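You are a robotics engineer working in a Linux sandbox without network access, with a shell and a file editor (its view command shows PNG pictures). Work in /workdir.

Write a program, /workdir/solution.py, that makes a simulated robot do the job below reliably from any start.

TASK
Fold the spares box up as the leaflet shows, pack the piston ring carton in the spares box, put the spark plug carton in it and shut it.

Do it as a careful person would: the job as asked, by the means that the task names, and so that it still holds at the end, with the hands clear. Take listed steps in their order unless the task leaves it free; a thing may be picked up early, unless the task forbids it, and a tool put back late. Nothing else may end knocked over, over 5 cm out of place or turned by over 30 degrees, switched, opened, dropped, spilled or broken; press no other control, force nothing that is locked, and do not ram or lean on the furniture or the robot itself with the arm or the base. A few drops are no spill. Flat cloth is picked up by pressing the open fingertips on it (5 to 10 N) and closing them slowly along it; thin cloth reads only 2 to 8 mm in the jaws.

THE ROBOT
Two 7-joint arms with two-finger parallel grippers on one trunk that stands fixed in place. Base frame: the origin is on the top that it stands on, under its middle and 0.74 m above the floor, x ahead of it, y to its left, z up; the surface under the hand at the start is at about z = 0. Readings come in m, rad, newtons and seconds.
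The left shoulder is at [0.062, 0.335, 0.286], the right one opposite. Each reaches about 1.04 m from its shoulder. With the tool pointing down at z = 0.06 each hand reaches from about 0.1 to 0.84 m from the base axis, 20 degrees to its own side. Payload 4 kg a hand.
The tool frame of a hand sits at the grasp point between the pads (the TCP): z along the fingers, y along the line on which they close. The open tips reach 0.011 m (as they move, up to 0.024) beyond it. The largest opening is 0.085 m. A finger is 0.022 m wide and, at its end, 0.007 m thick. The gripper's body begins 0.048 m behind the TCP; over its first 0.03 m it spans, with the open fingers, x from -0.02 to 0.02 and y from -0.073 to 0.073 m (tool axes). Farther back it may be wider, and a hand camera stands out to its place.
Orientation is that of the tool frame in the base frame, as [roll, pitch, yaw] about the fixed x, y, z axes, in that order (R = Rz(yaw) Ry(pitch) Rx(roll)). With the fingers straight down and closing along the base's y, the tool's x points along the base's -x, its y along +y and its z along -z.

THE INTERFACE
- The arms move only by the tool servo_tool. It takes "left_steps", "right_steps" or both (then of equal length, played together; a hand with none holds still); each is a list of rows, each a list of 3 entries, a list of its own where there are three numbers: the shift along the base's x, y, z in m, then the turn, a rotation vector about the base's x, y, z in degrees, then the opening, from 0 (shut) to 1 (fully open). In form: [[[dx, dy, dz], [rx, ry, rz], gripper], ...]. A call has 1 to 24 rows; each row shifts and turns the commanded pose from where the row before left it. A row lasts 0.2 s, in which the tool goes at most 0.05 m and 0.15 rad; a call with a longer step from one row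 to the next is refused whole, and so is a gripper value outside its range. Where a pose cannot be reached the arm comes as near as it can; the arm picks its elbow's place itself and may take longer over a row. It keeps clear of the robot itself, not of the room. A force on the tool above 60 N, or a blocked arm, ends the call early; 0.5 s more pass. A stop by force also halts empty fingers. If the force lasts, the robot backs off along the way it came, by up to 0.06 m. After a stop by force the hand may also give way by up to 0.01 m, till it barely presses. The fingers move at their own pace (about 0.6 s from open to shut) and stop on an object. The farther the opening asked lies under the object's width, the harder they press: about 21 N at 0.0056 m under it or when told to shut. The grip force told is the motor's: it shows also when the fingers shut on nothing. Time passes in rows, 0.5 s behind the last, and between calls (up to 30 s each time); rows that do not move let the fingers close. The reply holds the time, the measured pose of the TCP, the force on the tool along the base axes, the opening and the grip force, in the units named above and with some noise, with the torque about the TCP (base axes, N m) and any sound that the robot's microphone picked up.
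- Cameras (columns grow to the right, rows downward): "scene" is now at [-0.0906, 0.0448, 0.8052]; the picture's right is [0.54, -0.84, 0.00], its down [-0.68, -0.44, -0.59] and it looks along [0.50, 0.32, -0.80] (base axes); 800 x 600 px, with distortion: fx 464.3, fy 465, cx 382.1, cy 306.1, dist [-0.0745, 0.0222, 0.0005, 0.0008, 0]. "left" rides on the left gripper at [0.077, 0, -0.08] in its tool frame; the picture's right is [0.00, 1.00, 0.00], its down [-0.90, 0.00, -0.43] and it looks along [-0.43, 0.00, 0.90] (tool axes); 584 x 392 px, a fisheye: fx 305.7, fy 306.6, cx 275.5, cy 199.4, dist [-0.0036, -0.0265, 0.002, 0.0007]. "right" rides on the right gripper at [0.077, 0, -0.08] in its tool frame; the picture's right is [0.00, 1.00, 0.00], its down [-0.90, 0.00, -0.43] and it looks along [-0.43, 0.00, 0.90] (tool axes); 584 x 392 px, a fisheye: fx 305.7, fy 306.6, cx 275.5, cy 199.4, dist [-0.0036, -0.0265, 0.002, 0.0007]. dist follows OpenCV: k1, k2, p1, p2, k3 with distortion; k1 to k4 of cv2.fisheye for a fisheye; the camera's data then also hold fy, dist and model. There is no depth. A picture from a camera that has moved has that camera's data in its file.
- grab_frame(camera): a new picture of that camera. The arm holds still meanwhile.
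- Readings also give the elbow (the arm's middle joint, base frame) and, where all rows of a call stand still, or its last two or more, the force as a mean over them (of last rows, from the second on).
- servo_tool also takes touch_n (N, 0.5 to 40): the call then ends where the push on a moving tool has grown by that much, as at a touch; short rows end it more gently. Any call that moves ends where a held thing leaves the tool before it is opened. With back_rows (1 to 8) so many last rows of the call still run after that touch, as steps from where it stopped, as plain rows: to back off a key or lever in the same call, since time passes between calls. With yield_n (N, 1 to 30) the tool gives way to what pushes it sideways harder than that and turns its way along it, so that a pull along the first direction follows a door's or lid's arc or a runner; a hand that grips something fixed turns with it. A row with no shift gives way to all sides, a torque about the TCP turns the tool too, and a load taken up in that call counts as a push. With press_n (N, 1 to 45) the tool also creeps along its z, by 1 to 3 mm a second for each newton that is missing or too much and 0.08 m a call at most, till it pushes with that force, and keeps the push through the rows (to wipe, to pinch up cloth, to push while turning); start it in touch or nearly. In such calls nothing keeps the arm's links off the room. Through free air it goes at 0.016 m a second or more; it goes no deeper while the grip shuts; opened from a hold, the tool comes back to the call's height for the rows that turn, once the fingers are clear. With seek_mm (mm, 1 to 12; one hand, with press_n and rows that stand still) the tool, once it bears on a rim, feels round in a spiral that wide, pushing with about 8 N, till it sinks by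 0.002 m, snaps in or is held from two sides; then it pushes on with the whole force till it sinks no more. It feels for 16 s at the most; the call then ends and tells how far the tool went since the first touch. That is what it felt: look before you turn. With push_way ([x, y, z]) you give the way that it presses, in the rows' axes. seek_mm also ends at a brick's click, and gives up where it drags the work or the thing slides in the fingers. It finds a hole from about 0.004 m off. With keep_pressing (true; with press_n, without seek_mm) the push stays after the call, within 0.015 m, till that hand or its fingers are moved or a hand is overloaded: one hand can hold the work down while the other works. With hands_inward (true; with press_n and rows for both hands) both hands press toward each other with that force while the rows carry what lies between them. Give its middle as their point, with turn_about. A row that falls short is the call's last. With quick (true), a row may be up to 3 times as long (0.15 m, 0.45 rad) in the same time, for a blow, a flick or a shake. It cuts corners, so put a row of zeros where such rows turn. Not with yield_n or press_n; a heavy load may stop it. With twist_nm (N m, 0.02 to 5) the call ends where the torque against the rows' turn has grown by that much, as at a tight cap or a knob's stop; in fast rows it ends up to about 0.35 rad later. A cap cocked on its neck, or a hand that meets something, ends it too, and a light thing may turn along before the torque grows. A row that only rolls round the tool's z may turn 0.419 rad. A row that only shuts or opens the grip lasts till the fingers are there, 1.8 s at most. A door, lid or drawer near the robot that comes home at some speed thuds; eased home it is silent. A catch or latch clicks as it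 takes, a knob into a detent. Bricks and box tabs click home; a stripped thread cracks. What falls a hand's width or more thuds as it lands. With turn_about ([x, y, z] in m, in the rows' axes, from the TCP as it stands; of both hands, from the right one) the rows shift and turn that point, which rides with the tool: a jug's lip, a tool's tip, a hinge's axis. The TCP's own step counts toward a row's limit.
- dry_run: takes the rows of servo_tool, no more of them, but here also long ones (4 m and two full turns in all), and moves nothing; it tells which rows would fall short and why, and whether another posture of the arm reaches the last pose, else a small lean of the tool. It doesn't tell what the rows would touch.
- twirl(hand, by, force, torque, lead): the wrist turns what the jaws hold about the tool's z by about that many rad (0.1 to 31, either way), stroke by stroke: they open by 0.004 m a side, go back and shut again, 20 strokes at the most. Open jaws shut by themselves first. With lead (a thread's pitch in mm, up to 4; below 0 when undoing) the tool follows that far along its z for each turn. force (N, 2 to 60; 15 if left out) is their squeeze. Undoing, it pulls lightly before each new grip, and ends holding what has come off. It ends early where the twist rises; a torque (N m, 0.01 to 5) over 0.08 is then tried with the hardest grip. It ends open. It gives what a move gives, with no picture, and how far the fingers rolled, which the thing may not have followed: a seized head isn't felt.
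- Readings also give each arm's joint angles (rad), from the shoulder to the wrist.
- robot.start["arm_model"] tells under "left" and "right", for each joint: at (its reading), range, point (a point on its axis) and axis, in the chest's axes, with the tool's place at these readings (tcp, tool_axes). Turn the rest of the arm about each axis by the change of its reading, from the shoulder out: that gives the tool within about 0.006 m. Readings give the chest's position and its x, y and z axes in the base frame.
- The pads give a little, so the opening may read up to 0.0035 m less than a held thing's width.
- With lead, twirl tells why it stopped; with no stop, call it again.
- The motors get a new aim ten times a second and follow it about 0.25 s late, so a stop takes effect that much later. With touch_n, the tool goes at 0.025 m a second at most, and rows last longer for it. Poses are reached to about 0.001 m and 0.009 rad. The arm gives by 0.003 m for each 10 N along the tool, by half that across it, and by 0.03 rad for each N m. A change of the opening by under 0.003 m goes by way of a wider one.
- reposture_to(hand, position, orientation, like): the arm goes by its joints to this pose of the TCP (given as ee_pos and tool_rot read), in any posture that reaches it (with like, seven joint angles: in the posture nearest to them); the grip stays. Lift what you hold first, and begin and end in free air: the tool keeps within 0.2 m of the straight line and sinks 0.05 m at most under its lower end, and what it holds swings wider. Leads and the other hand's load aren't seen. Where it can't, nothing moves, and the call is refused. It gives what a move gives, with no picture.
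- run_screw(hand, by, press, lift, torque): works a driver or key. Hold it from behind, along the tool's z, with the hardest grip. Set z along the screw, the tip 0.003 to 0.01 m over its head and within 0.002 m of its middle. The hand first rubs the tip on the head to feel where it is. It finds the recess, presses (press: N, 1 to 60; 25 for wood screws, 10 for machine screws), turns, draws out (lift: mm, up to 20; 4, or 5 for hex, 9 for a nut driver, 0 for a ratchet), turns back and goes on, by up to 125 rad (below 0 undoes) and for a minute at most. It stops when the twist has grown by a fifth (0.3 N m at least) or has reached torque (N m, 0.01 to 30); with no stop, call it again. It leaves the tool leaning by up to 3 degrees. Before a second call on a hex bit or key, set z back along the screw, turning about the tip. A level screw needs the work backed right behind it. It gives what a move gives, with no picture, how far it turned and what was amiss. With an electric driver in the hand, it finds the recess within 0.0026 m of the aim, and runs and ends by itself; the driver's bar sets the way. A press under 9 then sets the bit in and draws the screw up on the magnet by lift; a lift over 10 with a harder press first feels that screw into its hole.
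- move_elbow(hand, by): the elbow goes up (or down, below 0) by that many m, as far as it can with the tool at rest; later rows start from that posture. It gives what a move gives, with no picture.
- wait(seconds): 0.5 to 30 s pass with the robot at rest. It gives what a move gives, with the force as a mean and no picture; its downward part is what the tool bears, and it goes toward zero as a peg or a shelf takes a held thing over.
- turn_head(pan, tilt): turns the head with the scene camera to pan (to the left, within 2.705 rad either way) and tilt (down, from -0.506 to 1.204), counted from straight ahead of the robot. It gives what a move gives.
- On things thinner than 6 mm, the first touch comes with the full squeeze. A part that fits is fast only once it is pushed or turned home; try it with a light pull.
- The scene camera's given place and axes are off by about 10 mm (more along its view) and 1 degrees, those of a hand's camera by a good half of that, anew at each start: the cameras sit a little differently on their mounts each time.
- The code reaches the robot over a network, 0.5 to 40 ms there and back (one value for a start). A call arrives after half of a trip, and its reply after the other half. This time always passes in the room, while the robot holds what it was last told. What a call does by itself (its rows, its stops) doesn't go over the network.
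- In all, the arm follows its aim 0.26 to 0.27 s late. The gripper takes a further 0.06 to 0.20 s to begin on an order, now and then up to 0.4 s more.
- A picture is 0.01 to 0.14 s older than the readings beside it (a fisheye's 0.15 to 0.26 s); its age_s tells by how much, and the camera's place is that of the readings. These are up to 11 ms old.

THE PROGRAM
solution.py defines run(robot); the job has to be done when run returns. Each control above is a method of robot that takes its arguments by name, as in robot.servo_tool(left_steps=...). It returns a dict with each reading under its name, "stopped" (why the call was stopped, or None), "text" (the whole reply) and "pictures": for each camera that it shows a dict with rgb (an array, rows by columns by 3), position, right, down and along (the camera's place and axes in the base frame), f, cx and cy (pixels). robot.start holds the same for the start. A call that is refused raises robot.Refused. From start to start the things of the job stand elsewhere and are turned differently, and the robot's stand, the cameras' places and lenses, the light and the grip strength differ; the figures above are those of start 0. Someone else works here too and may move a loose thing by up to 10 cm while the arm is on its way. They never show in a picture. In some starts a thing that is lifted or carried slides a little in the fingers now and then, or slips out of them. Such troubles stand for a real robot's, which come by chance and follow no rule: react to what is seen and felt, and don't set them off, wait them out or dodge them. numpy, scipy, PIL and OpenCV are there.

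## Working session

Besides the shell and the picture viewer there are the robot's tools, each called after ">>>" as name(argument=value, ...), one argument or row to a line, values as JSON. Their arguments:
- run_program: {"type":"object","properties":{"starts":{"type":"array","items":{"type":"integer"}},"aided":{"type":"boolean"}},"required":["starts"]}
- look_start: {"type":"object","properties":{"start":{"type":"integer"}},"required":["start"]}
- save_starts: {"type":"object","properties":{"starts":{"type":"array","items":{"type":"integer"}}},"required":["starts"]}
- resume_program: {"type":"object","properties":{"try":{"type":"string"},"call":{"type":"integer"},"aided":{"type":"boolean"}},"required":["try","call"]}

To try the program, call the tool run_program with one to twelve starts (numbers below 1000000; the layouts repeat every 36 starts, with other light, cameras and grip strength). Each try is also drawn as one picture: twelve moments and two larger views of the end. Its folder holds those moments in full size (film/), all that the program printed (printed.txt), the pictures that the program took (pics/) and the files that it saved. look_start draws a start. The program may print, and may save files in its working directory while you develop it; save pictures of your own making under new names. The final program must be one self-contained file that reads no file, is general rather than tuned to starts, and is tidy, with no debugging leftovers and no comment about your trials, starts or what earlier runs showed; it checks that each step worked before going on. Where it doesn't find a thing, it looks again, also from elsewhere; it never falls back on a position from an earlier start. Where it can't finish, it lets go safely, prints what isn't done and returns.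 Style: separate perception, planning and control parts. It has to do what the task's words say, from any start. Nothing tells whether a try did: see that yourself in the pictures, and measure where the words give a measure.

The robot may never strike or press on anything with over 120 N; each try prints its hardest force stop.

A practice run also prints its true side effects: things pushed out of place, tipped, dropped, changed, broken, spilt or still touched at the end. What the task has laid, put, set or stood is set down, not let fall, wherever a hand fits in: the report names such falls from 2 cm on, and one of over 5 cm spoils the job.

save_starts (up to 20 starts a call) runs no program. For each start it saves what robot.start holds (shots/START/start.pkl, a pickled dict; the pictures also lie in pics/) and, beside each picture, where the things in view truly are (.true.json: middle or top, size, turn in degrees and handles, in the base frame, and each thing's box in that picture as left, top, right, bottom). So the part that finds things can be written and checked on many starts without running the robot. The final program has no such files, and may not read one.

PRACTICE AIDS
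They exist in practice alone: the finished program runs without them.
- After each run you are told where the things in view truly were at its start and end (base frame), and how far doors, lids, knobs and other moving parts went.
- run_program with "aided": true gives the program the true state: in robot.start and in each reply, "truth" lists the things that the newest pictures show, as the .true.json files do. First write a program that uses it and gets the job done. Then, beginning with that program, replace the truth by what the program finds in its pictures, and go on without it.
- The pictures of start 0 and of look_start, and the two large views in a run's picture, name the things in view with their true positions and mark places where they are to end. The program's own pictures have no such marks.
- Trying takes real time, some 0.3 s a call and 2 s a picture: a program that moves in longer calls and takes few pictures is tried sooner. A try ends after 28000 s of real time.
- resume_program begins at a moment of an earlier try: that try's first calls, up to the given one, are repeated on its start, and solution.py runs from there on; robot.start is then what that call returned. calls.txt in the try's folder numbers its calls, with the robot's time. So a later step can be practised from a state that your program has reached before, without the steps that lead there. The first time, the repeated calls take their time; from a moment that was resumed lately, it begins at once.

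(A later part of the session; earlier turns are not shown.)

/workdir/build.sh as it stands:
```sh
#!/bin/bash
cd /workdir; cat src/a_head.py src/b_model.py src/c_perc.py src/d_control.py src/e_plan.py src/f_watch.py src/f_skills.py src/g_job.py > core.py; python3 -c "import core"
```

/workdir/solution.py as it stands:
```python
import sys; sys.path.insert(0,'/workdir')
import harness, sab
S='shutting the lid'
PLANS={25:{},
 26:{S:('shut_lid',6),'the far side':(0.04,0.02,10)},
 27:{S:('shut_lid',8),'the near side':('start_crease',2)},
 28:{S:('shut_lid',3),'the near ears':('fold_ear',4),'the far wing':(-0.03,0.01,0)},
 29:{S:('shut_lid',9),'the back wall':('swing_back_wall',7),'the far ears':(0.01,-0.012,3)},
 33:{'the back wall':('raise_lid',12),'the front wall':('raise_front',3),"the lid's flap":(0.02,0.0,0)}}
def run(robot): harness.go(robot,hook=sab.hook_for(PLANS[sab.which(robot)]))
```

```bash
cd /workdir && ./build.sh && cp core.py solution.py && cp -r src src_058 && cat harness.py sm.sh
```

```text
"dev harness: logging proxy + truth stubs"
import sys, inspect, pickle, time, os, glob, traceback, copy
import numpy as np
import core
from core import *
NAMES={'far side':'right side','near side':'left side','far front ear':'right front ear','far back ear':'right back ear','near front ear':'left front ear','near back ear':'left back ear',
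 'front wall':'front wall','wall top':'wall top','inner wall':'inner wall','back wall':'back wall','lid':'lid','flap':'lid flap','far wing':'right lid wing','near wing':'left lid wing'}
SHORT={'far side':'fs','near side':'ns','far front ear':'ffe','far back ear':'fbe','near front ear':'nfe','near back ear':'nbe','front wall':'fw','wall top':'wt','inner wall':'iw','back wall':'bw','lid':'lid','flap':'fl','far wing':'fwi','near wing':'nwi'}
def true_box(T,fresh,hint=-45):
    b=T['spares box']; yaw=wrap(b['yaw']-90-hint,180)+hint; R=rot_z(yaw)[:2,:2]
    P={'right side':(0,.0864),'left side':(0,-.0864),'front wall':(.0715,0),'back wall':(-.0716,0),'lid':None}
    E=[np.array(b['centre'][:2])]
    for n,p in P.items():
        if p and 'spares box '+n in fresh and 'spares box' in fresh: E.append(np.array(T['spares box '+n]['pivot'][:2])-R@p)
    ang={k:0. for k in PANELS}
    for k,n in NAMES.items():
        if 'spares box '+n in T: ang[k]=T['spares box '+n]['now']
    return Box(Frame(np.mean(E,0),yaw),ang)
class Proxy:
    def __init__(s,robot):
        s._r=robot; s.start=robot.start; s.T={}; s.fresh=set(); s.n=0; s.job=None; s.log=open('log.txt','a',buffering=1); s.last={}; s.stage=''; s.pics=0; s.seen={}
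        s.see(robot.start)
    def see(s,r):
        s.fresh=set()
        for t in r.get('truth',[]): s.T[t['name']]=t; s.fresh.add(t['name'])
    def truth(s): return true_box(s.T,s.fresh) if 'spares box' in s.T else None
    def say(s,*a): print(*a,file=s.log)
    def __getattr__(s,name):
        f=getattr(s._r,name)
        if name=='Refused': return f
        def call(**kw):
            try: r=f(**kw)
            except s._r.Refused as e: s.say('  REFUSED',name,str(e)[:200]); raise
            s.n+=1; s.see(r)
            try: s.note(name,kw,r)
            except Exception: s.say(traceback.format_exc())
            return r
        return call
    def note(s,name,kw,r):
        fr=sys._getframe(2); st=[]
        while fr:
            if fr.f_code.co_filename.endswith('core.py'): st.append(fr.f_code.co_name)
            fr=fr.f_back
        st=[x for x in st[::-1] if x not in('do','<lambda>','run','move','<listcomp>','<genexpr>','attempt','fold','shoot','look')]
        tb=s.truth(); box=s.job.watch.box if s.job and s.job.watch.box else tb
        o=f"{s.n} {r.get('time_s',0):.0f}s {'/'.join(st[-2:])}"
        if name=='grab_frame':
            s.pics+=1; f=f"v{s.n:03d}_{kw['camera']}.pkl"
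            pickle.dump(dict(pic=r['pictures'][kw['camera']],hand=kw['camera'],stage=s.stage,stack=st,reading={k:v for k,v in r.items() if k!='pictures'},
                truth=tb and (tb.frame.origin,tb.frame.yaw,tb.angles),belief=box and (box.frame.origin,box.frame.yaw,box.angles),T=copy.deepcopy(s.T),mount=s.job.watch.mount,spheres=np.vstack([hand_spheres(s.job.arms.measured(h),h==kw['camera']) for h in SHOULDERS])),open(f,'wb')); o+=' '+f
        hands=[h for h in SHOULDERS if h+'_steps' in kw] or ([h for h in SHOULDERS if np.linalg.norm(r[h+'_force'])>2] if name=='wait' else [])
        for h in hands:
            R=Rotation.from_euler('xyz',r[h+'_tool_rot']).as_matrix(); tip=np.array(r[h+'_ee_pos'])+R[:,2]*tip_reach(r[h+'_width'])
            F=np.array(r.get(h+'_mean force',r[h+'_force'])); fm=box.frame if box else Frame((0,0),0)
            o+=f" {h[0]}({','.join('%.0f'%x if abs(x)>10 else '%.1f'%x for x in fm.local(tip)*1000)})"
            if np.linalg.norm(F)>1.8: o+=f" F({','.join('%.0f'%x for x in F@fm.R)})"
            if r[h+'_width']>0.0008: o+=f" w{r[h+'_width']*1000:.0f}"
        if hands and 'roll_front' in st:
            o+=' L(%s)'%','.join('%.0f'%x for x in np.array(r['left_force'])@box.frame.R)
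        if name=='reposture_to': o+=' '+' '.join('%.2f'%x for x in r[kw['hand']+'_joint angles'])+' like '+' '.join('%.2f'%x for x in kw['like'])+' off %.1f'%(1000*norm(np.array(r[kw['hand']+'_ee_pos'])-kw['position']))
        if tb and 'spares box' in s.fresh:
            if box:
                e=box.frame.local(tb.frame.origin)*1000; y=wrap(tb.frame.yaw-box.frame.yaw)
                if np.abs(e).max()>1.5 or abs(y)>1: o+=f" box({e[0]:.0f},{e[1]:.0f},{y:.0f}d)"
            if s.T['spares box']['tilt']>1: o+=f" tilt{s.T['spares box']['tilt']}"
        if tb:
            for k,a in tb.angles.items():
                if k in SHORT and abs(a-s.last.get(k,0))>=1.5: o+=f" {SHORT[k]}={a:.0f}"; s.last[k]=a
        extra=[l for l in r['text'].split('\n') if not l.startswith(('time_s','left_','right_','chest','head','left joints','right joints'))]
        if name!='grab_frame': o+=' '+' '.join(extra)[:200]
        s.say(o)
        if name!='grab_frame':
            with open('q.txt','a') as fq: print(s.n,s.stage,*[h[0]+' '+' '.join('%.2f'%x for x in r[h+'_joint angles']) for h in SHOULDERS],file=fq)
        for n,t in s.T.items():
            if 'carton' in n and n in s.fresh:
                c=np.array(t['centre']); old=s.seen.get(n)
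                if old is not None and np.linalg.norm(c-old)>0.004 and not {'bring','set_down'}&set(st): s.say('   moved',n,np.round(old,3),np.round(c,3),t['yaw'],'tilt',t.get('tilt'))
                s.seen[n]=c
def summary(p):
    tb=p.truth()
    if tb: p.say('==',p.stage,'%.0fs'%(time.time()-p.t0),' '.join(f"{SHORT[k]}={a:.0f}" for k,a in tb.angles.items() if k in SHORT and abs(a)>1.5))
def spy(p):
    def e(b):
        t=p.truth()
        if not t: return ''
        d=t.frame.local(b.frame.origin)*1000; return 'err(%.1f,%.1f,%.1fd)'%(d[0],d[1],wrap(b.frame.yaw-t.frame.yaw))
    rec=core.recognise
    def recognise(views,box,panels):
        n=p.searches; b=rec(views,box,panels); t=p.truth()
        p.say('  SEE',len(views),'search'*(p.searches-n),*(('NONE',) if b is None else (e(b),'ag%.2f'%agreement(views,b),*[f"{SHORT[k]}={b.angles[k]:.0f}/{t.angles[k] if t else 0:.0f}({agreement(views,b,[k]):.2f})" for k in panels])))
        return b
    core.recognise=recognise; p.searches=0
    for nm in('search_box','search_folds'):
        def mk(f):
            def g(*a): p.searches+=1; return f(*a)
            return g
        setattr(core,nm,mk(getattr(core,nm)))
    fit=core.fit_box
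    def fit_box(views,box,*a,**k):
        b=fit(views,box,*a,**k); who=sys._getframe(1).f_code.co_name
        if who in('confirm','measure_blank'): p.say('  FIT',who,e(b),*['ag%.2f/%d'%(agreement([v],b),len(Outline(v,b).panel)) for v in views])
        return b
    core.fit_box=fit_box
    sc=core.search_carton
    def search_carton(view,c,w):
        pl,score=sc(view,c,w); t=p.T.get(c.name); st=[f.function for f in inspect.stack(0)]
        if t:
            d=norm(pl.origin[:2]-t['centre'][:2])*1000
            if 'hover_over' in st and 'find_cartons' not in st or score>CARTON_SEEN and d>12: p.say('  CARTON',c.name[:6],'%.2f'%score,'off %.0f %.0fd'%(d,wrap(pl.yaw-t['yaw'],180)),'z%.0f tilt%s'%(pl.origin[2]*1000,t.get('tilt')) if pl.origin[2]>1e-4 or t.get('tilt',0)>3 else '')
        return pl,score
    core.search_carton=search_carton
    init=core.Setback.__init__
    def told(s,*a): init(s,*a); p.say('  SETBACK',*a)
    core.Setback.__init__=told
def go(robot,until=None,hook=None):
    p=Proxy(robot); job=p.job=core.Job(p); p.t0=time.time(); first=0; saved={}; spy(p)
    key=lambda r:np.r_[r['time_s']/100,r['left_ee_pos'],r['right_ee_pos'],r['left_joint angles'],r['right_joint angles']]
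    if robot.start['time_s']>0:
        best=min(((np.abs(S['key']-key(robot.start)).max(),f,S) for f in glob.glob('/workdir/runs/*/stages.pkl') for S in pickle.load(open(f,'rb')).values()),key=lambda x:x[0])
        S=best[2]; p.say('resumed',best[:2],S['next']); first=S['next']; p.n=S['n']; p.T={**S['T'],**p.T}
        job.arms.aim=S['aim']; job.arms.clicks=S['clicks']; job.watch.__dict__.update(S['watch'])
    try:
        for i,(name,step) in enumerate(job.stages()):
            if i<first: continue
            p.stage=name
            if hook: hook(name,job,p)
            step(); summary(p)
            saved[i]=copy.deepcopy(dict(key=key(job.arms.reading),next=i+1,n=p.n,T=p.T,aim=job.arms.aim,clicks=job.arms.clicks,
                watch={k:v for k,v in job.watch.__dict__.items() if k not in('arms','robot')}))
            pickle.dump(saved,open('stages.pkl','wb'))
            if name==until: break
    except Exception:
        p.say('FAILED',p.stage,traceback.format_exc()[-700:]); summary(p)
#!/bin/bash
# summary of the last run call (or run number $1)
cd /workdir; n=${1:-$(ls runs | tail -1 | cut -c1-3)}
for d in runs/${n}_*; do echo "## $d"; grep -E "^==" $d/log.txt | tail -1; grep -E "stopped in|REFUSED|short by|SETBACK|moved|search|NONE" $d/log.txt | grep -vE "changed by as much|left the tool" | cut -c1-200; grep -A14 FAILED $d/log.txt | grep -E "FAILED|Setback|Error|Unfin" | cut -c1-150; done
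```

>>> run_program(
  starts=[1008,1009,1010,1011,1013,1014],
)

```text
start 1008: the program ran to its end; ended at 719 s after 323 calls; force stops 0; side effects: none; picture: runs/058_start1008/film.png
truly, at the start (base frame, m): spares box middle [0.318, 0.411, 0.002], turned 68.0 degrees; piston ring carton middle [0.61, 0.103, 0.009], turned -83.0 degrees; spares box inside top [0.317, 0.412, 0.003], turned 68.0 degrees; spark plug carton middle [0.525, 0.25, 0.011], turned 131.0 degrees; bottle cap middle [0.587, -0.544, 0.194], turned 135.0 degrees; spares box right side middle [0.361, 0.515, 0.002], turned to -0.0 degrees (shut 90.0, open 0.0); spares box right front ear middle [0.451, 0.479, 0.002], turned to -0.0 degrees (shut 90.0, open 0.0); spares box front wall middle [0.409, 0.375, 0.002], turned to -0.0 degrees (shut 90.0, open 0.0); spares box wall top middle [0.435, 0.364, 0.002], turned to -0.0 degrees (shut 90.0, open 0.0); spares box right back ear middle [0.271, 0.552, 0.002], turned to 0.0 degrees (shut 90.0, open 0.0); spares box inner wall middle [0.462, 0.353, 0.002], turned to -0.0 degrees (shut 90.0, open 0.0); solvent bottle middle [0.587, -0.544, 0.099], turned 135.0 degrees; spares box back wall middle [0.228, 0.448, 0.002], turned to -0.0 degrees (shut 90.0, open 0.0); spares box left side middle [0.276, 0.307, 0.002], turned to -0.0 degrees (shut 90.0, open 0.0); spares box left front ear middle [0.367, 0.271, 0.002], turned to -0.0 degrees (shut 90.0, open 0.0); spares box right lid wing middle [0.178, 0.578, 0.002], turned to 0.0 degrees (shut 90.0, open 0.0)
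truly, at the end (base frame, m): spares box middle [0.512, 0.226, 0.002], turned 45.0 degrees; sweet wrapper middle [0.514, 0.006, 0.0], its own corners [[0.527, 0.023, 0.0], [0.492, 0.004, 0.0], [0.5, -0.012, 0.0], [0.535, 0.007, 0.0]], 100% lying open; pebble middle [0.52, 0.029, 0.002], turned -175.0 degrees; spares box back wall middle [0.461, 0.278, 0.027], turned to 87.5 degrees (shut 90.0, open 0.0); spares box lid middle [0.507, 0.231, 0.053], turned to 92.1 degrees (shut 90.0, open 0.0); spares box left back ear middle [0.423, 0.233, 0.027], turned to 89.4 degrees (shut 90.0, open 0.0); spares box wall top middle [0.561, 0.177, 0.053], turned to 80.9 degrees (shut 90.0, open 0.0); spares box left lid wing middle [0.452, 0.171, 0.034], turned to 91.1 degrees (shut 90.0, open 0.0); spares box front wall middle [0.563, 0.175, 0.027], turned to 89.5 degrees (shut 90.0, open 0.0); spares box left side middle [0.451, 0.165, 0.027], turned to 89.2 degrees (shut 90.0, open 0.0); spares box right lid wing middle [0.568, 0.287, 0.034], turned to 89.9 degrees (shut 90.0, open 0.0); fallen leaf middle [0.785, 0.035, 0.002], turned 18.0 degrees; spares box inner wall middle [0.558, 0.18, 0.028], turned to 98.2 degrees (shut 90.0, open 0.0); spares box lid flap middle [0.555, 0.183, 0.032], turned to 87.5 degrees (shut 90.0, open 0.0); spares box right side middle [0.574, 0.287, 0.027], turned to 89.8 degrees (shut 90.0, open 0.0); fallen leaf middle [0.768, 0.144, 0.002], turned 100.0 degrees
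truly, parts that move: spares box right side turns from 90 (shut) to 0 (open) degrees: -0 at the start, -0 to 145.7 on the way, 89.8 at the end; spares box right front ear turns from 90 (shut) to 0 (open) degrees: -0 at the start, -26.5 to 167.9 on the way, 89.6 at the end; spares box front wall turns from 90 (shut) to 0 (open) degrees: -0 at the start, -0.1 to 90.6 on the way, 89.5 at the end; spares box wall top turns from 90 (shut) to 0 (open) degrees: -0 at the start, -0 to 97.2 on the way, 80.9 at the end; spares box right back ear turns from 90 (shut) to 0 (open) degrees: 0 at the start, -26.4 to 169.5 on the way, 89.4 at the end; spares box inner wall turns from 90 (shut) to 0 (open) degrees: -0 at the start, -0.4 to 108.7 on the way, 98.2 at the end; spares box back wall turns from 90 (shut) to 0 (open) degrees: -0 at the start, -0.2 to 90.5 on the way, 87.5 at the end; spares box left side turns from 90 (shut) to 0 (open) degrees: -0 at the start, -0 to 145.6 on the way, 89.2 at the end
The spares box is folded, packed and shut.

start 1009: the program ran to its end; ended at 704 s after 318 calls; force stops 0; side effects: none; picture: runs/058_start1009/film.png
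truly, at the start (base frame, m): spares box middle [0.357, 0.349, 0.002], turned 25.0 degrees; piston ring carton middle [0.646, 0.186, 0.009], turned -125.0 degrees; spares box inside top [0.356, 0.35, 0.003], turned 25.0 degrees; spark plug carton middle [0.504, 0.167, 0.011], turned -115.0 degrees; spares box right lid wing middle [0.369, 0.566, 0.002], turned to 0.0 degrees (shut 90.0, open 0.0); spares box right back ear middle [0.419, 0.483, 0.002], turned to 0.0 degrees (shut 90.0, open 0.0); box leaflet middle [0.219, 0.036, 0.133], turned 139.0 degrees; spares box lid middle [0.278, 0.521, 0.002], turned to -0.0 degrees (shut 90.0, open 0.0); spares box right side middle [0.459, 0.395, 0.002], turned to -0.0 degrees (shut 90.0, open 0.0); spares box back wall middle [0.317, 0.437, 0.002], turned to -0.0 degrees (shut 90.0, open 0.0); spares box lid flap middle [0.242, 0.601, 0.002], turned to 0.0 degrees (shut 90.0, open 0.0); pebble middle [0.52, -0.042, 0.002], turned -175.0 degrees; sweet wrapper middle [0.514, -0.065, 0.0], its own corners [[0.527, -0.048, 0.0], [0.492, -0.067, 0.0], [0.5, -0.082, 0.0], [0.535, -0.064, 0.0]], 100% lying open; spares box inner wall middle [0.421, 0.208, 0.002], turned to -0.0 degrees (shut 90.0, open 0.0); spares box right front ear middle [0.499, 0.307, 0.002], turned to -0.0 degrees (shut 90.0, open 0.0); spares box left front ear middle [0.296, 0.214, 0.002], turned to -0.0 degrees (shut 90.0, open 0.0)
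truly, at the end (base frame, m): spares box middle [0.514, 0.225, 0.002], turned 45.0 degrees; spares box inside top [0.513, 0.226, 0.003], turned 45.0 degrees; pebble middle [0.52, -0.042, 0.002], turned -175.0 degrees; sweet wrapper middle [0.514, -0.065, 0.0], its own corners [[0.527, -0.048, 0.0], [0.492, -0.067, 0.0], [0.5, -0.082, 0.0], [0.535, -0.064, 0.0]], 100% lying open; spares box back wall middle [0.463, 0.277, 0.027], turned to 87.5 degrees (shut 90.0, open 0.0); spares box left back ear middle [0.424, 0.233, 0.027], turned to 89.4 degrees (shut 90.0, open 0.0); spares box lid middle [0.509, 0.23, 0.053], turned to 92.5 degrees (shut 90.0, open 0.0); spares box wall top middle [0.562, 0.177, 0.053], turned to 80.9 degrees (shut 90.0, open 0.0); spares box left lid wing middle [0.453, 0.17, 0.033], turned to 90.5 degrees (shut 90.0, open 0.0); fallen leaf middle [0.785, -0.036, 0.002], turned 18.0 degrees; spares box front wall middle [0.565, 0.174, 0.027], turned to 89.5 degrees (shut 90.0, open 0.0); spares box left side middle [0.452, 0.164, 0.027], turned to 89.3 degrees (shut 90.0, open 0.0); spares box right lid wing middle [0.57, 0.286, 0.033], turned to 88.2 degrees (shut 90.0, open 0.0); spares box inner wall middle [0.56, 0.179, 0.028], turned to 98.2 degrees (shut 90.0, open 0.0); spares box lid flap middle [0.556, 0.183, 0.032], turned to 87.2 degrees (shut 90.0, open 0.0); fallen leaf middle [0.768, 0.073, 0.002], turned 100.0 degrees
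truly, parts that move: spares box right lid wing turns from 90 (shut) to 0 (open) degrees: 0 at the start, 0 to 150.1 on the way, 88.2 at the end; spares box right back ear turns from 90 (shut) to 0 (open) degrees: 0 at the start, -25.5 to 171.7 on the way, 89.4 at the end; spares box lid turns from 90 (shut) to 0 (open) degrees: -0 at the start, -0.5 to 92.5 on the way, 92.5 at the end; spares box right side turns from 90 (shut) to 0 (open) degrees: -0 at the start, -0 to 145.4 on the way, 89.6 at the end; spares box back wall turns from 90 (shut) to 0 (open) degrees: -0 at the start, -0.2 to 90.5 on the way, 87.5 at the end; spares box lid flap turns from 90 (shut) to 0 (open) degrees: 0 at the start, 0 to 106.6 on the way, 87.2 at the end; spares box inner wall turns from 90 (shut) to 0 (open) degrees: -0 at the start, -0.3 to 108.9 on the way, 98.2 at the end; spares box right front ear turns from 90 (shut) to 0 (open) degrees: -0 at the start, -25.5 to 166.7 on the way, 89.6 at the end
The spares box is folded, packed and shut.

start 1010: the program ran to its end; ended at 782 s after 349 calls; force stops 0; side effects: none; picture: runs/058_start1010/film.png
truly, at the start (base frame, m): spares box middle [0.365, 0.336, 0.002], turned 46.0 degrees; piston ring carton middle [0.573, 0.041, 0.009], turned -67.0 degrees; spares box inside top [0.364, 0.337, 0.003], turned 46.0 degrees; spark plug carton middle [0.635, 0.2, 0.011], turned -106.0 degrees; box leaflet middle [0.219, 0.056, 0.133], turned 142.0 degrees; spares box right back ear middle [0.374, 0.484, 0.002], turned to 0.0 degrees (shut 90.0, open 0.0); spares box right lid wing middle [0.298, 0.543, 0.002], turned to 0.0 degrees (shut 90.0, open 0.0); spares box right side middle [0.444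, 0.416, 0.002], turned to -0.0 degrees (shut 90.0, open 0.0); pebble middle [0.52, -0.042, 0.002], turned -175.0 degrees; sweet wrapper middle [0.514, -0.065, 0.0], its own corners [[0.527, -0.048, 0.0], [0.492, -0.067, 0.0], [0.5, -0.082, 0.0], [0.535, -0.064, 0.0]], 100% lying open; spares box left front ear middle [0.357, 0.188, 0.002], turned to -0.0 degrees (shut 90.0, open 0.0); spares box back wall middle [0.296, 0.404, 0.002], turned to -0.0 degrees (shut 90.0, open 0.0); spares box right front ear middle [0.513, 0.348, 0.002], turned to -0.0 degrees (shut 90.0, open 0.0); spares box lid middle [0.23, 0.468, 0.002], turned to 0.0 degrees (shut 90.0, open 0.0); spares box inner wall middle [0.476, 0.228, 0.002], turned to -0.0 degrees (shut 90.0, open 0.0); spares box wall top middle [0.456, 0.248, 0.002], turned to -0.0 degrees (shut 90.0, open 0.0)
truly, at the end (base frame, m): pebble middle [0.52, -0.042, 0.002], turned -175.0 degrees; sweet wrapper middle [0.514, -0.065, 0.0], its own corners [[0.527, -0.048, 0.0], [0.492, -0.067, 0.0], [0.5, -0.082, 0.0], [0.535, -0.064, 0.0]], 100% lying open; spares box back wall middle [0.465, 0.273, 0.027], turned to 87.4 degrees (shut 90.0, open 0.0); spares box lid middle [0.511, 0.226, 0.054], turned to 91.1 degrees (shut 90.0, open 0.0); spares box left back ear middle [0.426, 0.228, 0.027], turned to 89.5 degrees (shut 90.0, open 0.0); spares box wall top middle [0.565, 0.173, 0.053], turned to 81.4 degrees (shut 90.0, open 0.0); fallen leaf middle [0.785, -0.036, 0.002], turned 18.0 degrees; spares box left lid wing middle [0.456, 0.166, 0.035], turned to 91.5 degrees (shut 90.0, open 0.0); spares box front wall middle [0.567, 0.171, 0.027], turned to 89.5 degrees (shut 90.0, open 0.0); spares box lid flap middle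 [0.559, 0.179, 0.035], turned to 88.4 degrees (shut 90.0, open 0.0); spares box inner wall middle [0.562, 0.176, 0.028], turned to 97.7 degrees (shut 90.0, open 0.0); spares box right lid wing middle [0.572, 0.282, 0.035], turned to 87.9 degrees (shut 90.0, open 0.0); spares box left side middle [0.455, 0.16, 0.027], turned to 89.1 degrees (shut 90.0, open 0.0); fallen leaf middle [0.768, 0.073, 0.002], turned 100.0 degrees; spares box right side middle [0.577, 0.283, 0.027], turned to 89.4 degrees (shut 90.0, open 0.0); box leaflet middle [0.219, 0.056, 0.133], turned 142.0 degrees
truly, parts that move: spares box right back ear turns from 90 (shut) to 0 (open) degrees: 0 at the start, -24.2 to 167.4 on the way, 89.4 at the end; spares box right lid wing turns from 90 (shut) to 0 (open) degrees: 0 at the start, 0 to 147.8 on the way, 87.9 at the end; spares box right side turns from 90 (shut) to 0 (open) degrees: -0 at the start, -0 to 144.9 on the way, 89.4 at the end; spares box left front ear turns from 90 (shut) to 0 (open) degrees: -0 at the start, -25.7 to 166.6 on the way, 89.6 at the end; spares box back wall turns from 90 (shut) to 0 (open) degrees: -0 at the start, -0.1 to 90.5 on the way, 87.4 at the end; spares box right front ear turns from 90 (shut) to 0 (open) degrees: -0 at the start, -24.2 to 168.6 on the way, 89.6 at the end; spares box lid turns from 90 (shut) to 0 (open) degrees: 0 at the start, -0.5 to 91.1 on the way, 91.1 at the end; spares box inner wall turns from 90 (shut) to 0 (open) degrees: -0 at the start, -0.5 to 109.5 on the way, 97.7 at the end
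The spares box is folded, packed and shut.

start 1011: the program ran to its end; ended at 725 s after 327 calls; force stops 0; side effects: none; picture: runs/058_start1011/film.png
truly, at the start (base frame, m): spares box middle [0.261, 0.509, 0.002], turned 44.0 degrees; piston ring carton middle [0.518, 0.384, 0.009], turned 108.0 degrees; spares box inside top [0.26, 0.511, 0.003], turned 44.0 degrees; spark plug carton middle [0.619, 0.249, 0.011], turned -9.0 degrees; box leaflet middle [0.232, 0.059, 0.133], turned 137.0 degrees; sweet wrapper middle [0.514, 0.076, 0.0], its own corners [[0.527, 0.094, 0.0], [0.492, 0.075, 0.0], [0.5, 0.059, 0.0], [0.535, 0.078, 0.0]], 100% lying open; pebble middle [0.52, 0.099, 0.002], turned -175.0 degrees; spares box right front ear middle [0.41, 0.516, 0.002], turned to -0.0 degrees (shut 90.0, open 0.0); spares box wall top middle [0.348, 0.418, 0.002], turned to -0.0 degrees (shut 90.0, open 0.0); spares box front wall middle [0.328, 0.439, 0.002], turned to -0.0 degrees (shut 90.0, open 0.0); spares box inner wall middle [0.368, 0.397, 0.002], turned to -0.0 degrees (shut 90.0, open 0.0); spares box right side middle [0.343, 0.587, 0.002], turned to -0.0 degrees (shut 90.0, open 0.0); spares box left front ear middle [0.247, 0.362, 0.002], turned to -0.0 degrees (shut 90.0, open 0.0); spares box right back ear middle [0.276, 0.657, 0.002], turned to 0.0 degrees (shut 90.0, open 0.0); spares box left side middle [0.18, 0.432, 0.002], turned to -0.0 degrees (shut 90.0, open 0.0); spares box back wall middle [0.194, 0.58, 0.002], turned to -0.0 degrees (shut 90.0, open 0.0)
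truly, at the end (base frame, m): spares box inside top [0.514, 0.223, 0.003], turned 45.0 degrees; sweet wrapper middle [0.514, 0.076, 0.0], its own corners [[0.527, 0.094, 0.0], [0.492, 0.075, 0.0], [0.5, 0.059, 0.0], [0.535, 0.078, 0.0]], 100% lying open; spares box back wall middle [0.464, 0.273, 0.027], turned to 87.5 degrees (shut 90.0, open 0.0); pebble middle [0.52, 0.099, 0.002], turned -175.0 degrees; spares box lid middle [0.51, 0.227, 0.052], turned to 92.8 degrees (shut 90.0, open 0.0); spares box wall top middle [0.564, 0.174, 0.053], turned to 81.2 degrees (shut 90.0, open 0.0); spares box left lid wing middle [0.455, 0.167, 0.033], turned to 90.2 degrees (shut 90.0, open 0.0); spares box front wall middle [0.566, 0.171, 0.027], turned to 89.5 degrees (shut 90.0, open 0.0); spares box inner wall middle [0.561, 0.176, 0.028], turned to 97.9 degrees (shut 90.0, open 0.0); spares box lid flap middle [0.558, 0.179, 0.031], turned to 86.9 degrees (shut 90.0, open 0.0); spares box left side middle [0.454, 0.16, 0.027], turned to 89.3 degrees (shut 90.0, open 0.0); spares box right lid wing middle [0.571, 0.283, 0.033], turned to 88.5 degrees (shut 90.0, open 0.0); spares box right side middle [0.577, 0.283, 0.027], turned to 89.6 degrees (shut 90.0, open 0.0); fallen leaf middle [0.785, 0.106, 0.002], turned 18.0 degrees; clean cotton waste middle [0.846, -0.155, 0.016]; box leaflet middle [0.232, 0.059, 0.133], turned 137.0 degrees
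truly, parts that move: spares box right front ear turns from 90 (shut) to 0 (open) degrees: -0 at the start, -22.2 to 166.4 on the way, 89.6 at the end; spares box wall top turns from 90 (shut) to 0 (open) degrees: -0 at the start, -0 to 97.2 on the way, 81.2 at the end; spares box front wall turns from 90 (shut) to 0 (open) degrees: -0 at the start, -0 to 90.6 on the way, 89.5 at the end; spares box inner wall turns from 90 (shut) to 0 (open) degrees: -0 at the start, -0.2 to 108.8 on the way, 97.9 at the end; spares box right side turns from 90 (shut) to 0 (open) degrees: -0 at the start, -0 to 144.2 on the way, 89.6 at the end; spares box left front ear turns from 90 (shut) to 0 (open) degrees: -0 at the start, -27.1 to 168.2 on the way, 89.6 at the end; spares box right back ear turns from 90 (shut) to 0 (open) degrees: 0 at the start, -22.2 to 165.1 on the way, 89.4 at the end; spares box left side turns from 90 (shut) to 0 (open) degrees: -0 at the start, -0 to 145.9 on the way, 89.3 at the end
The spares box is folded, packed and shut.

start 1013: the program ran to its end; ended at 721 s after 329 calls; force stops 0; side effects: none; picture: runs/058_start1013/film.png
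truly, at the start (base frame, m): spares box middle [0.356, 0.316, 0.002], turned 39.0 degrees; piston ring carton middle [0.62, 0.001, 0.009], turned 28.0 degrees; spares box inside top [0.355, 0.318, 0.003], turned 39.0 degrees; spark plug carton middle [0.623, 0.193, 0.011], turned -118.0 degrees; bottle cap middle [0.587, -0.615, 0.194], turned 135.0 degrees; solvent bottle middle [0.587, -0.615, 0.099], turned 135.0 degrees; spares box right back ear middle [0.383, 0.462, 0.002], turned to 0.0 degrees (shut 90.0, open 0.0); spares box right side middle [0.443, 0.386, 0.002], turned to -0.0 degrees (shut 90.0, open 0.0); spares box right lid wing middle [0.315, 0.53, 0.002], turned to 0.0 degrees (shut 90.0, open 0.0); wash pan middle [0.75, -0.453, 0.051], turned 135.0 degrees; spares box right front ear middle [0.504, 0.31, 0.002], turned to -0.0 degrees (shut 90.0, open 0.0); spares box back wall middle [0.295, 0.392, 0.002], turned to -0.0 degrees (shut 90.0, open 0.0); spares box lid middle [0.238, 0.464, 0.002], turned to 0.0 degrees (shut 90.0, open 0.0); spares box front wall middle [0.416, 0.24, 0.002], turned to -0.0 degrees (shut 90.0, open 0.0); spares box lid flap middle [0.183, 0.533, 0.002], turned to 0.0 degrees (shut 90.0, open 0.0); spares box wall top middle [0.434, 0.218, 0.002], turned to -0.0 degrees (shut 90.0, open 0.0)
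truly, at the end (base frame, m): spares box middle [0.515, 0.228, 0.002], turned 45.0 degrees; pebble middle [0.52, -0.042, 0.002], turned -175.0 degrees; sweet wrapper middle [0.514, -0.065, 0.0], its own corners [[0.527, -0.048, 0.0], [0.492, -0.067, 0.0], [0.5, -0.082, 0.0], [0.535, -0.064, 0.0]], 100% lying open; spares box back wall middle [0.464, 0.279, 0.027], turned to 87.4 degrees (shut 90.0, open 0.0); spares box lid middle [0.51, 0.233, 0.054], turned to 91.6 degrees (shut 90.0, open 0.0); spares box wall top middle [0.563, 0.179, 0.053], turned to 81.8 degrees (shut 90.0, open 0.0); fallen leaf middle [0.785, -0.036, 0.002], turned 18.0 degrees; spares box left lid wing middle [0.454, 0.173, 0.034], turned to 90.0 degrees (shut 90.0, open 0.0); spares box front wall middle [0.566, 0.176, 0.027], turned to 89.5 degrees (shut 90.0, open 0.0); spares box right lid wing middle [0.571, 0.288, 0.034], turned to 89.7 degrees (shut 90.0, open 0.0); spares box left side middle [0.453, 0.167, 0.027], turned to 89.4 degrees (shut 90.0, open 0.0); spares box inner wall middle [0.561, 0.182, 0.028], turned to 97.4 degrees (shut 90.0, open 0.0); spares box lid flap middle [0.557, 0.185, 0.034], turned to 88.0 degrees (shut 90.0, open 0.0); fallen leaf middle [0.768, 0.073, 0.002], turned 100.0 degrees; spares box right side middle [0.577, 0.288, 0.027], turned to 89.7 degrees (shut 90.0, open 0.0); spares box right front ear middle [0.604, 0.219, 0.027], turned to 89.6 degrees (shut 90.0, open 0.0)
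truly, parts that move: spares box right back ear turns from 90 (shut) to 0 (open) degrees: 0 at the start, -17.9 to 166.9 on the way, 89.4 at the end; spares box right side turns from 90 (shut) to 0 (open) degrees: -0 at the start, -0 to 142.6 on the way, 89.7 at the end; spares box right lid wing turns from 90 (shut) to 0 (open) degrees: 0 at the start, 0 to 152.5 on the way, 89.7 at the end; spares box right front ear turns from 90 (shut) to 0 (open) degrees: -0 at the start, -18 to 167.6 on the way, 89.6 at the end; spares box back wall turns from 90 (shut) to 0 (open) degrees: -0 at the start, -0.1 to 90.5 on the way, 87.4 at the end; spares box lid turns from 90 (shut) to 0 (open) degrees: 0 at the start, -0.9 to 91.6 on the way, 91.6 at the end; spares box front wall turns from 90 (shut) to 0 (open) degrees: -0 at the start, -0 to 90.9 on the way, 89.5 at the end; spares box lid flap turns from 90 (shut) to 0 (open) degrees: 0 at the start, 0 to 105.1 on the way, 88 at the end
The spares box is folded, packed and shut.

start 1014: the program ran to its end; ended at 717 s after 324 calls; force stops 0; side effects: none; picture: runs/058_start1014/film.png
truly, at the start (base frame, m): spares box middle [0.374, 0.335, 0.002], turned 32.0 degrees; piston ring carton middle [0.608, 0.21, 0.009], turned -104.0 degrees; spares box inside top [0.373, 0.337, 0.003], turned 32.0 degrees; spark plug carton middle [0.576, 0.074, 0.011], turned -136.0 degrees; box leaflet middle [0.211, 0.059, 0.133], turned 136.0 degrees; spares box right back ear middle [0.418, 0.477, 0.002], turned to 0.0 degrees (shut 90.0, open 0.0); spares box right side middle [0.469, 0.395, 0.002], turned to -0.0 degrees (shut 90.0, open 0.0); spares box left front ear middle [0.331, 0.193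, 0.002], turned to -0.0 degrees (shut 90.0, open 0.0); spares box back wall middle [0.322, 0.418, 0.002], turned to -0.0 degrees (shut 90.0, open 0.0); spares box inner wall middle [0.456, 0.204, 0.002], turned to -0.0 degrees (shut 90.0, open 0.0); spares box right lid wing middle [0.358, 0.552, 0.002], turned to 0.0 degrees (shut 90.0, open 0.0); pebble middle [0.52, -0.042, 0.002], turned -175.0 degrees; spares box wall top middle [0.441, 0.228, 0.002], turned to -0.0 degrees (shut 90.0, open 0.0); sweet wrapper middle [0.514, -0.065, 0.0], its own corners [[0.527, -0.048, 0.0], [0.492, -0.067, 0.0], [0.5, -0.082, 0.0], [0.535, -0.064, 0.0]], 100% lying open; spares box right front ear middle [0.521, 0.312, 0.002], turned to -0.0 degrees (shut 90.0, open 0.0); spares box front wall middle [0.426, 0.253, 0.002], turned to -0.0 degrees (shut 90.0, open 0.0)
truly, at the end (base frame, m): spares box middle [0.514, 0.225, 0.002], turned 45.0 degrees; pebble middle [0.52, -0.042, 0.002], turned -175.0 degrees; sweet wrapper middle [0.514, -0.065, 0.0], its own corners [[0.527, -0.048, 0.0], [0.492, -0.067, 0.0], [0.5, -0.082, 0.0], [0.535, -0.064, 0.0]], 100% lying open; spares box back wall middle [0.463, 0.277, 0.027], turned to 87.4 degrees (shut 90.0, open 0.0); spares box lid middle [0.509, 0.23, 0.054], turned to 91.5 degrees (shut 90.0, open 0.0); spares box left back ear middle [0.424, 0.233, 0.027], turned to 89.4 degrees (shut 90.0, open 0.0); spares box wall top middle [0.562, 0.176, 0.053], turned to 81.1 degrees (shut 90.0, open 0.0); spares box left lid wing middle [0.453, 0.17, 0.035], turned to 90.6 degrees (shut 90.0, open 0.0); fallen leaf middle [0.785, -0.036, 0.002], turned 18.0 degrees; spares box left side middle [0.452, 0.164, 0.027], turned to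 89.2 degrees (shut 90.0, open 0.0); spares box right lid wing middle [0.57, 0.286, 0.035], turned to 89.4 degrees (shut 90.0, open 0.0); spares box front wall middle [0.564, 0.174, 0.027], turned to 89.5 degrees (shut 90.0, open 0.0); spares box inner wall middle [0.559, 0.179, 0.028], turned to 98.0 degrees (shut 90.0, open 0.0); spares box lid flap middle [0.556, 0.182, 0.034], turned to 88.1 degrees (shut 90.0, open 0.0); fallen leaf middle [0.768, 0.073, 0.002], turned 100.0 degrees; spares box right side middle [0.576, 0.286, 0.027], turned to 89.3 degrees (shut 90.0, open 0.0)
truly, parts that move: spares box right back ear turns from 90 (shut) to 0 (open) degrees: 0 at the start, -17.2 to 165.8 on the way, 89.4 at the end; spares box right side turns from 90 (shut) to 0 (open) degrees: -0 at the start, -0 to 142.4 on the way, 89.3 at the end; spares box left front ear turns from 90 (shut) to 0 (open) degrees: -0 at the start, -27.9 to 165.7 on the way, 89.6 at the end; spares box back wall turns from 90 (shut) to 0 (open) degrees: -0 at the start, -0.2 to 90.5 on the way, 87.4 at the end; spares box inner wall turns from 90 (shut) to 0 (open) degrees: -0 at the start, -1.4 to 108.3 on the way, 98 at the end; spares box right lid wing turns from 90 (shut) to 0 (open) degrees: 0 at the start, 0 to 152.2 on the way, 89.4 at the end; spares box wall top turns from 90 (shut) to 0 (open) degrees: -0 at the start, -0 to 97.6 on the way, 81.1 at the end; spares box right front ear turns from 90 (shut) to 0 (open) degrees: -0 at the start, -17.2 to 169.1 on the way, 89.6 at the end
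The spares box is folded, packed and shut.
```

View /workdir/runs/058_start1011/film.png

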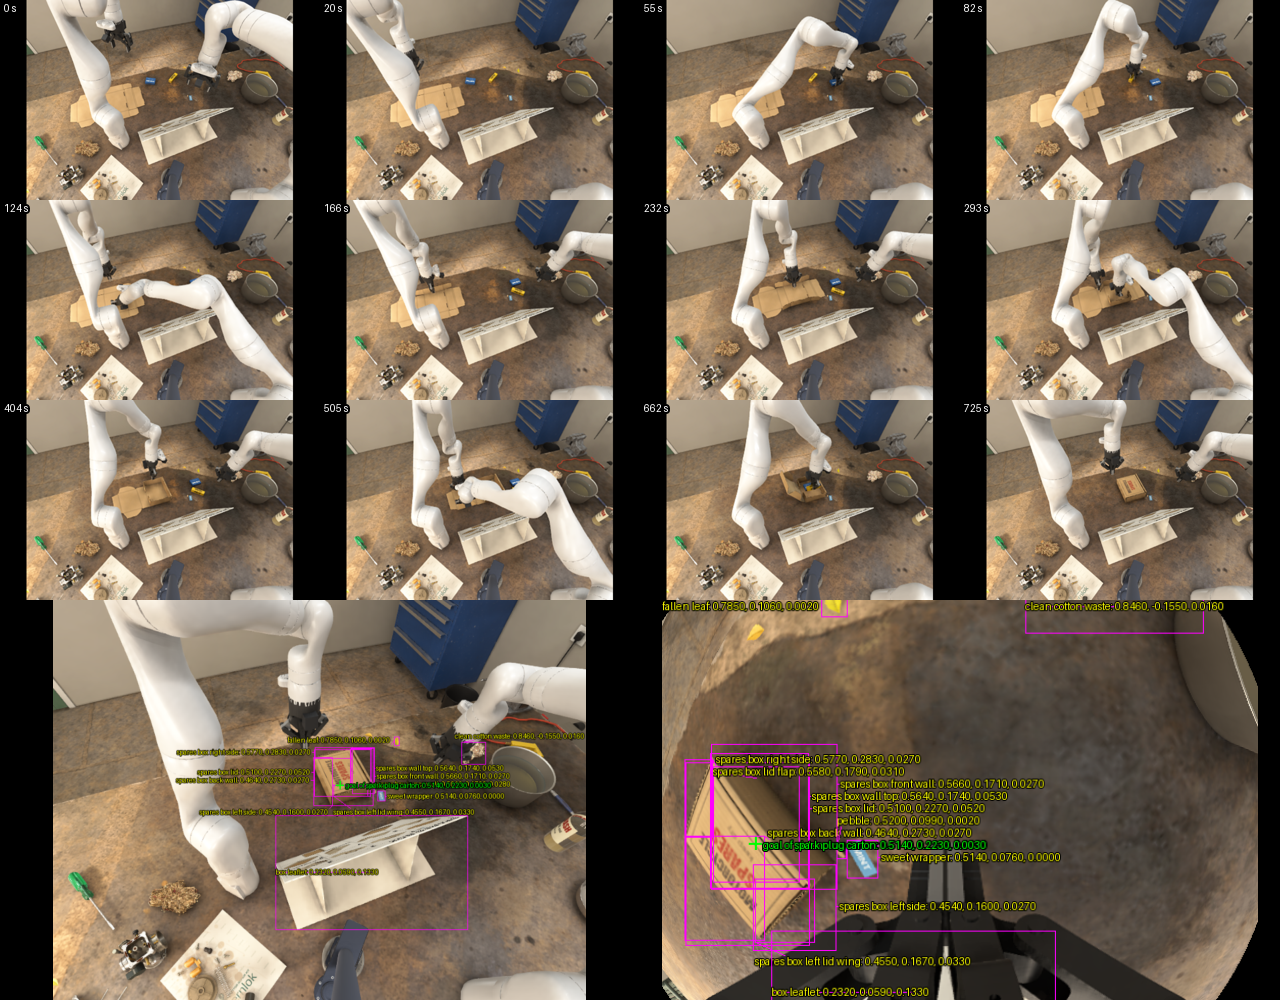

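```bash
cd /workdir; ls shots/4 shots/4/pics; cat shots/4/pics/000_scene.true.json | head -c 5000
```

```text
shots/4:
pics
start.pkl

shots/4/pics:
000_left.json
000_left.png
000_left.true.json
000_right.json
000_right.png
000_right.true.json
000_scene.json
000_scene.png
000_scene.true.json
{"time_s": 0.0, "things": [{"name": "spares box", "centre": [0.061, -0.174, 0.002], "size": [0.173, 0.143, 0.003], "yaw": 179.0, "tilt": 0, "foot_top_z": [0.0, 0.003], "box": [436, 378, 515, 471]}, {"name": "piston ring carton", "centre": [0.118, 0.08, 0.009], "size": [0.07, 0.05, 0.018], "yaw": 126.0, "tilt": 0, "foot_top_z": [0.0, 0.018], "box": [325, 371, 368, 413]}, {"name": "spares box inside", "top": [0.061, -0.176, 0.003], "size": [0.146, 0.106], "yaw": 179.0}, {"name": "spark plug carton", "centre": [0.044, 0.241, 0.011], "size": [0.088, 0.024, 0.022], "yaw": -25.0, "tilt": 0, "foot_top_z": [0.0, 0.022], "box": [243, 403, 281, 452]}, {"name": "idle screw", "centre": [0.433, -0.502, 0.079], "handles": [[0.433, -0.502, 0.084]], "moves": "turns", "axis": [0.0, 0.0, -1.0], "pivot": [0.433, -0.502, 0.07], "now": 180.0, "shut_open": [0.0, 540.0], "box": [601, 244, 612, 256]}, {"name": "pilot jet", "centre": [0.445, -0.465, 0.083], "size": [0.006, 0.007, 0.02], "yaw": -70.0, "tilt": 0, "foot_top_z": [0.073, 0.093]}, {"name": "throttle lever", "centre": [0.42, -0.493, 0.047], "handles": [[0.415, -0.502, 0.058]], "moves": "turns", "axis": [-0.94, -0.34, 0.0], "pivot": [0.45, -0.479, 0.044], "now": -0.0, "shut_open": [0.0, 75.0], "box": [591, 258, 607, 268]}, {"name": "choke knob", "centre": [0.398, -0.468, 0.054], "handles": [[0.393, -0.47, 0.054]], "moves": "slides", "axis": [-0.94, -0.34, 0.0], "now": 0.0, "shut_open": [0.0, 0.013], "box": [585, 259, 596, 272]}, {"name": "float bowl",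 "centre": [0.522, -0.646, 0.02], "size": [0.061, 0.059, 0.04], "yaw": -48.0, "tilt": 0, "foot_top_z": [0.0, 0.04], "box": [621, 224, 652, 253]}, {"name": "fallen leaf", "centre": [0.434, -0.702, 0.001], "size": [0.038, 0.013, 0.002], "yaw": -120.0, "tilt": 0, "foot_top_z": [0.0, 0.002], "box": [662, 264, 676, 271]}, {"name": "stripped carburettor", "centre": [0.443, -0.458, 0.046], "size": [0.102, 0.088, 0.091], "yaw": -70.0, "tilt": 0, "foot_top_z": [0.0, 0.091], "box": [555, 232, 603, 277]}, {"name": "float pin", "centre": [0.503, -0.574, 0.001], "size": [0.03, 0.003, 0.003], "yaw": -37.0, "tilt": 0, "foot_top_z": [0.0, 0.003]}, {"name": "jet needle", "centre": [0.52, -0.539, 0.001], "size": [0.056, 0.003, 0.003], "yaw": -44.0, "tilt": 1, "foot_top_z": [-0.001, 0.003]}, {"name": "fallen leaf", "centre": [0.502, -0.739, 0.001], "size": [0.026, 0.009, 0.002], "yaw": -95.0, "tilt": 0, "foot_top_z": [0.0, 0.002]}, {"name": "box leaflet", "centre": [0.351, 0.041, 0.133], "size": [0.42, 0.193, 0.265], "yaw": -101.0, "tilt": 0, "foot_top_z": [0.0, 0.265], "box": [261, 179, 489, 348]}, {"name": "big screwdriver", "centre": [0.256, -0.611, 0.013], "size": [0.236, 0.03, 0.026], "yaw": 33.0, "tilt": 0, "foot_top_z": [0.0, 0.026], "box": [619, 292, 685, 358]}]}
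```

View /workdir/shots/4/pics/000_scene.png

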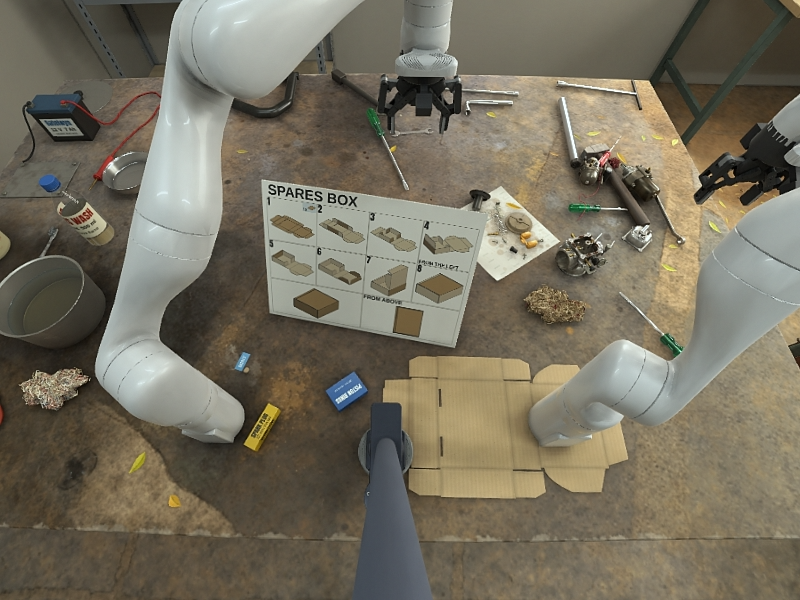

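>>> look_start(
  start=4,
)

```text
time_s: 0.0
left_ee_pos: [0.5407, -0.0536, 0.3081]
left_tool_rot: [3.141, 0.0, -3.142]
left_force: [-0.9, 0.5, -0.3]
left_torque: [0.0, -0.04, -0.02]
left_width: 0.0853
left_grip_force: 0.1
left_joint angles: [0.592, 0.82, -0.269, 0.632, 0.197, 1.705, 2.391]
left_elbow: [0.317, 0.1651, 0.5731]
right_ee_pos: [0.4147, -0.6277, 0.268]
right_tool_rot: [-3.141, 0.0, -3.142]
right_force: [0.3, -0.4, -0.5]
right_torque: [0.01, -0.03, 0.03]
right_width: 0.0853
right_grip_force: 0.0
right_joint angles: [-0.56, 0.4, 0.209, 1.487, -0.086, 1.264, -2.363]
right_elbow: [0.1961, -0.4233, 0.6716]
chest position: [-0.0001, -0.0, 0.2858]
chest axes: [[1.0, -0.0002, 0.0], [0.0002, 1.0, 0.0], [0.0, 0.0, 1.0]]
head pan, tilt: [0.005, 1.094]
pictures: runs/059_start4/pics/000_scene.png, runs/059_start4/pics/000_right.png, runs/059_start4/pics/000_left.png
```

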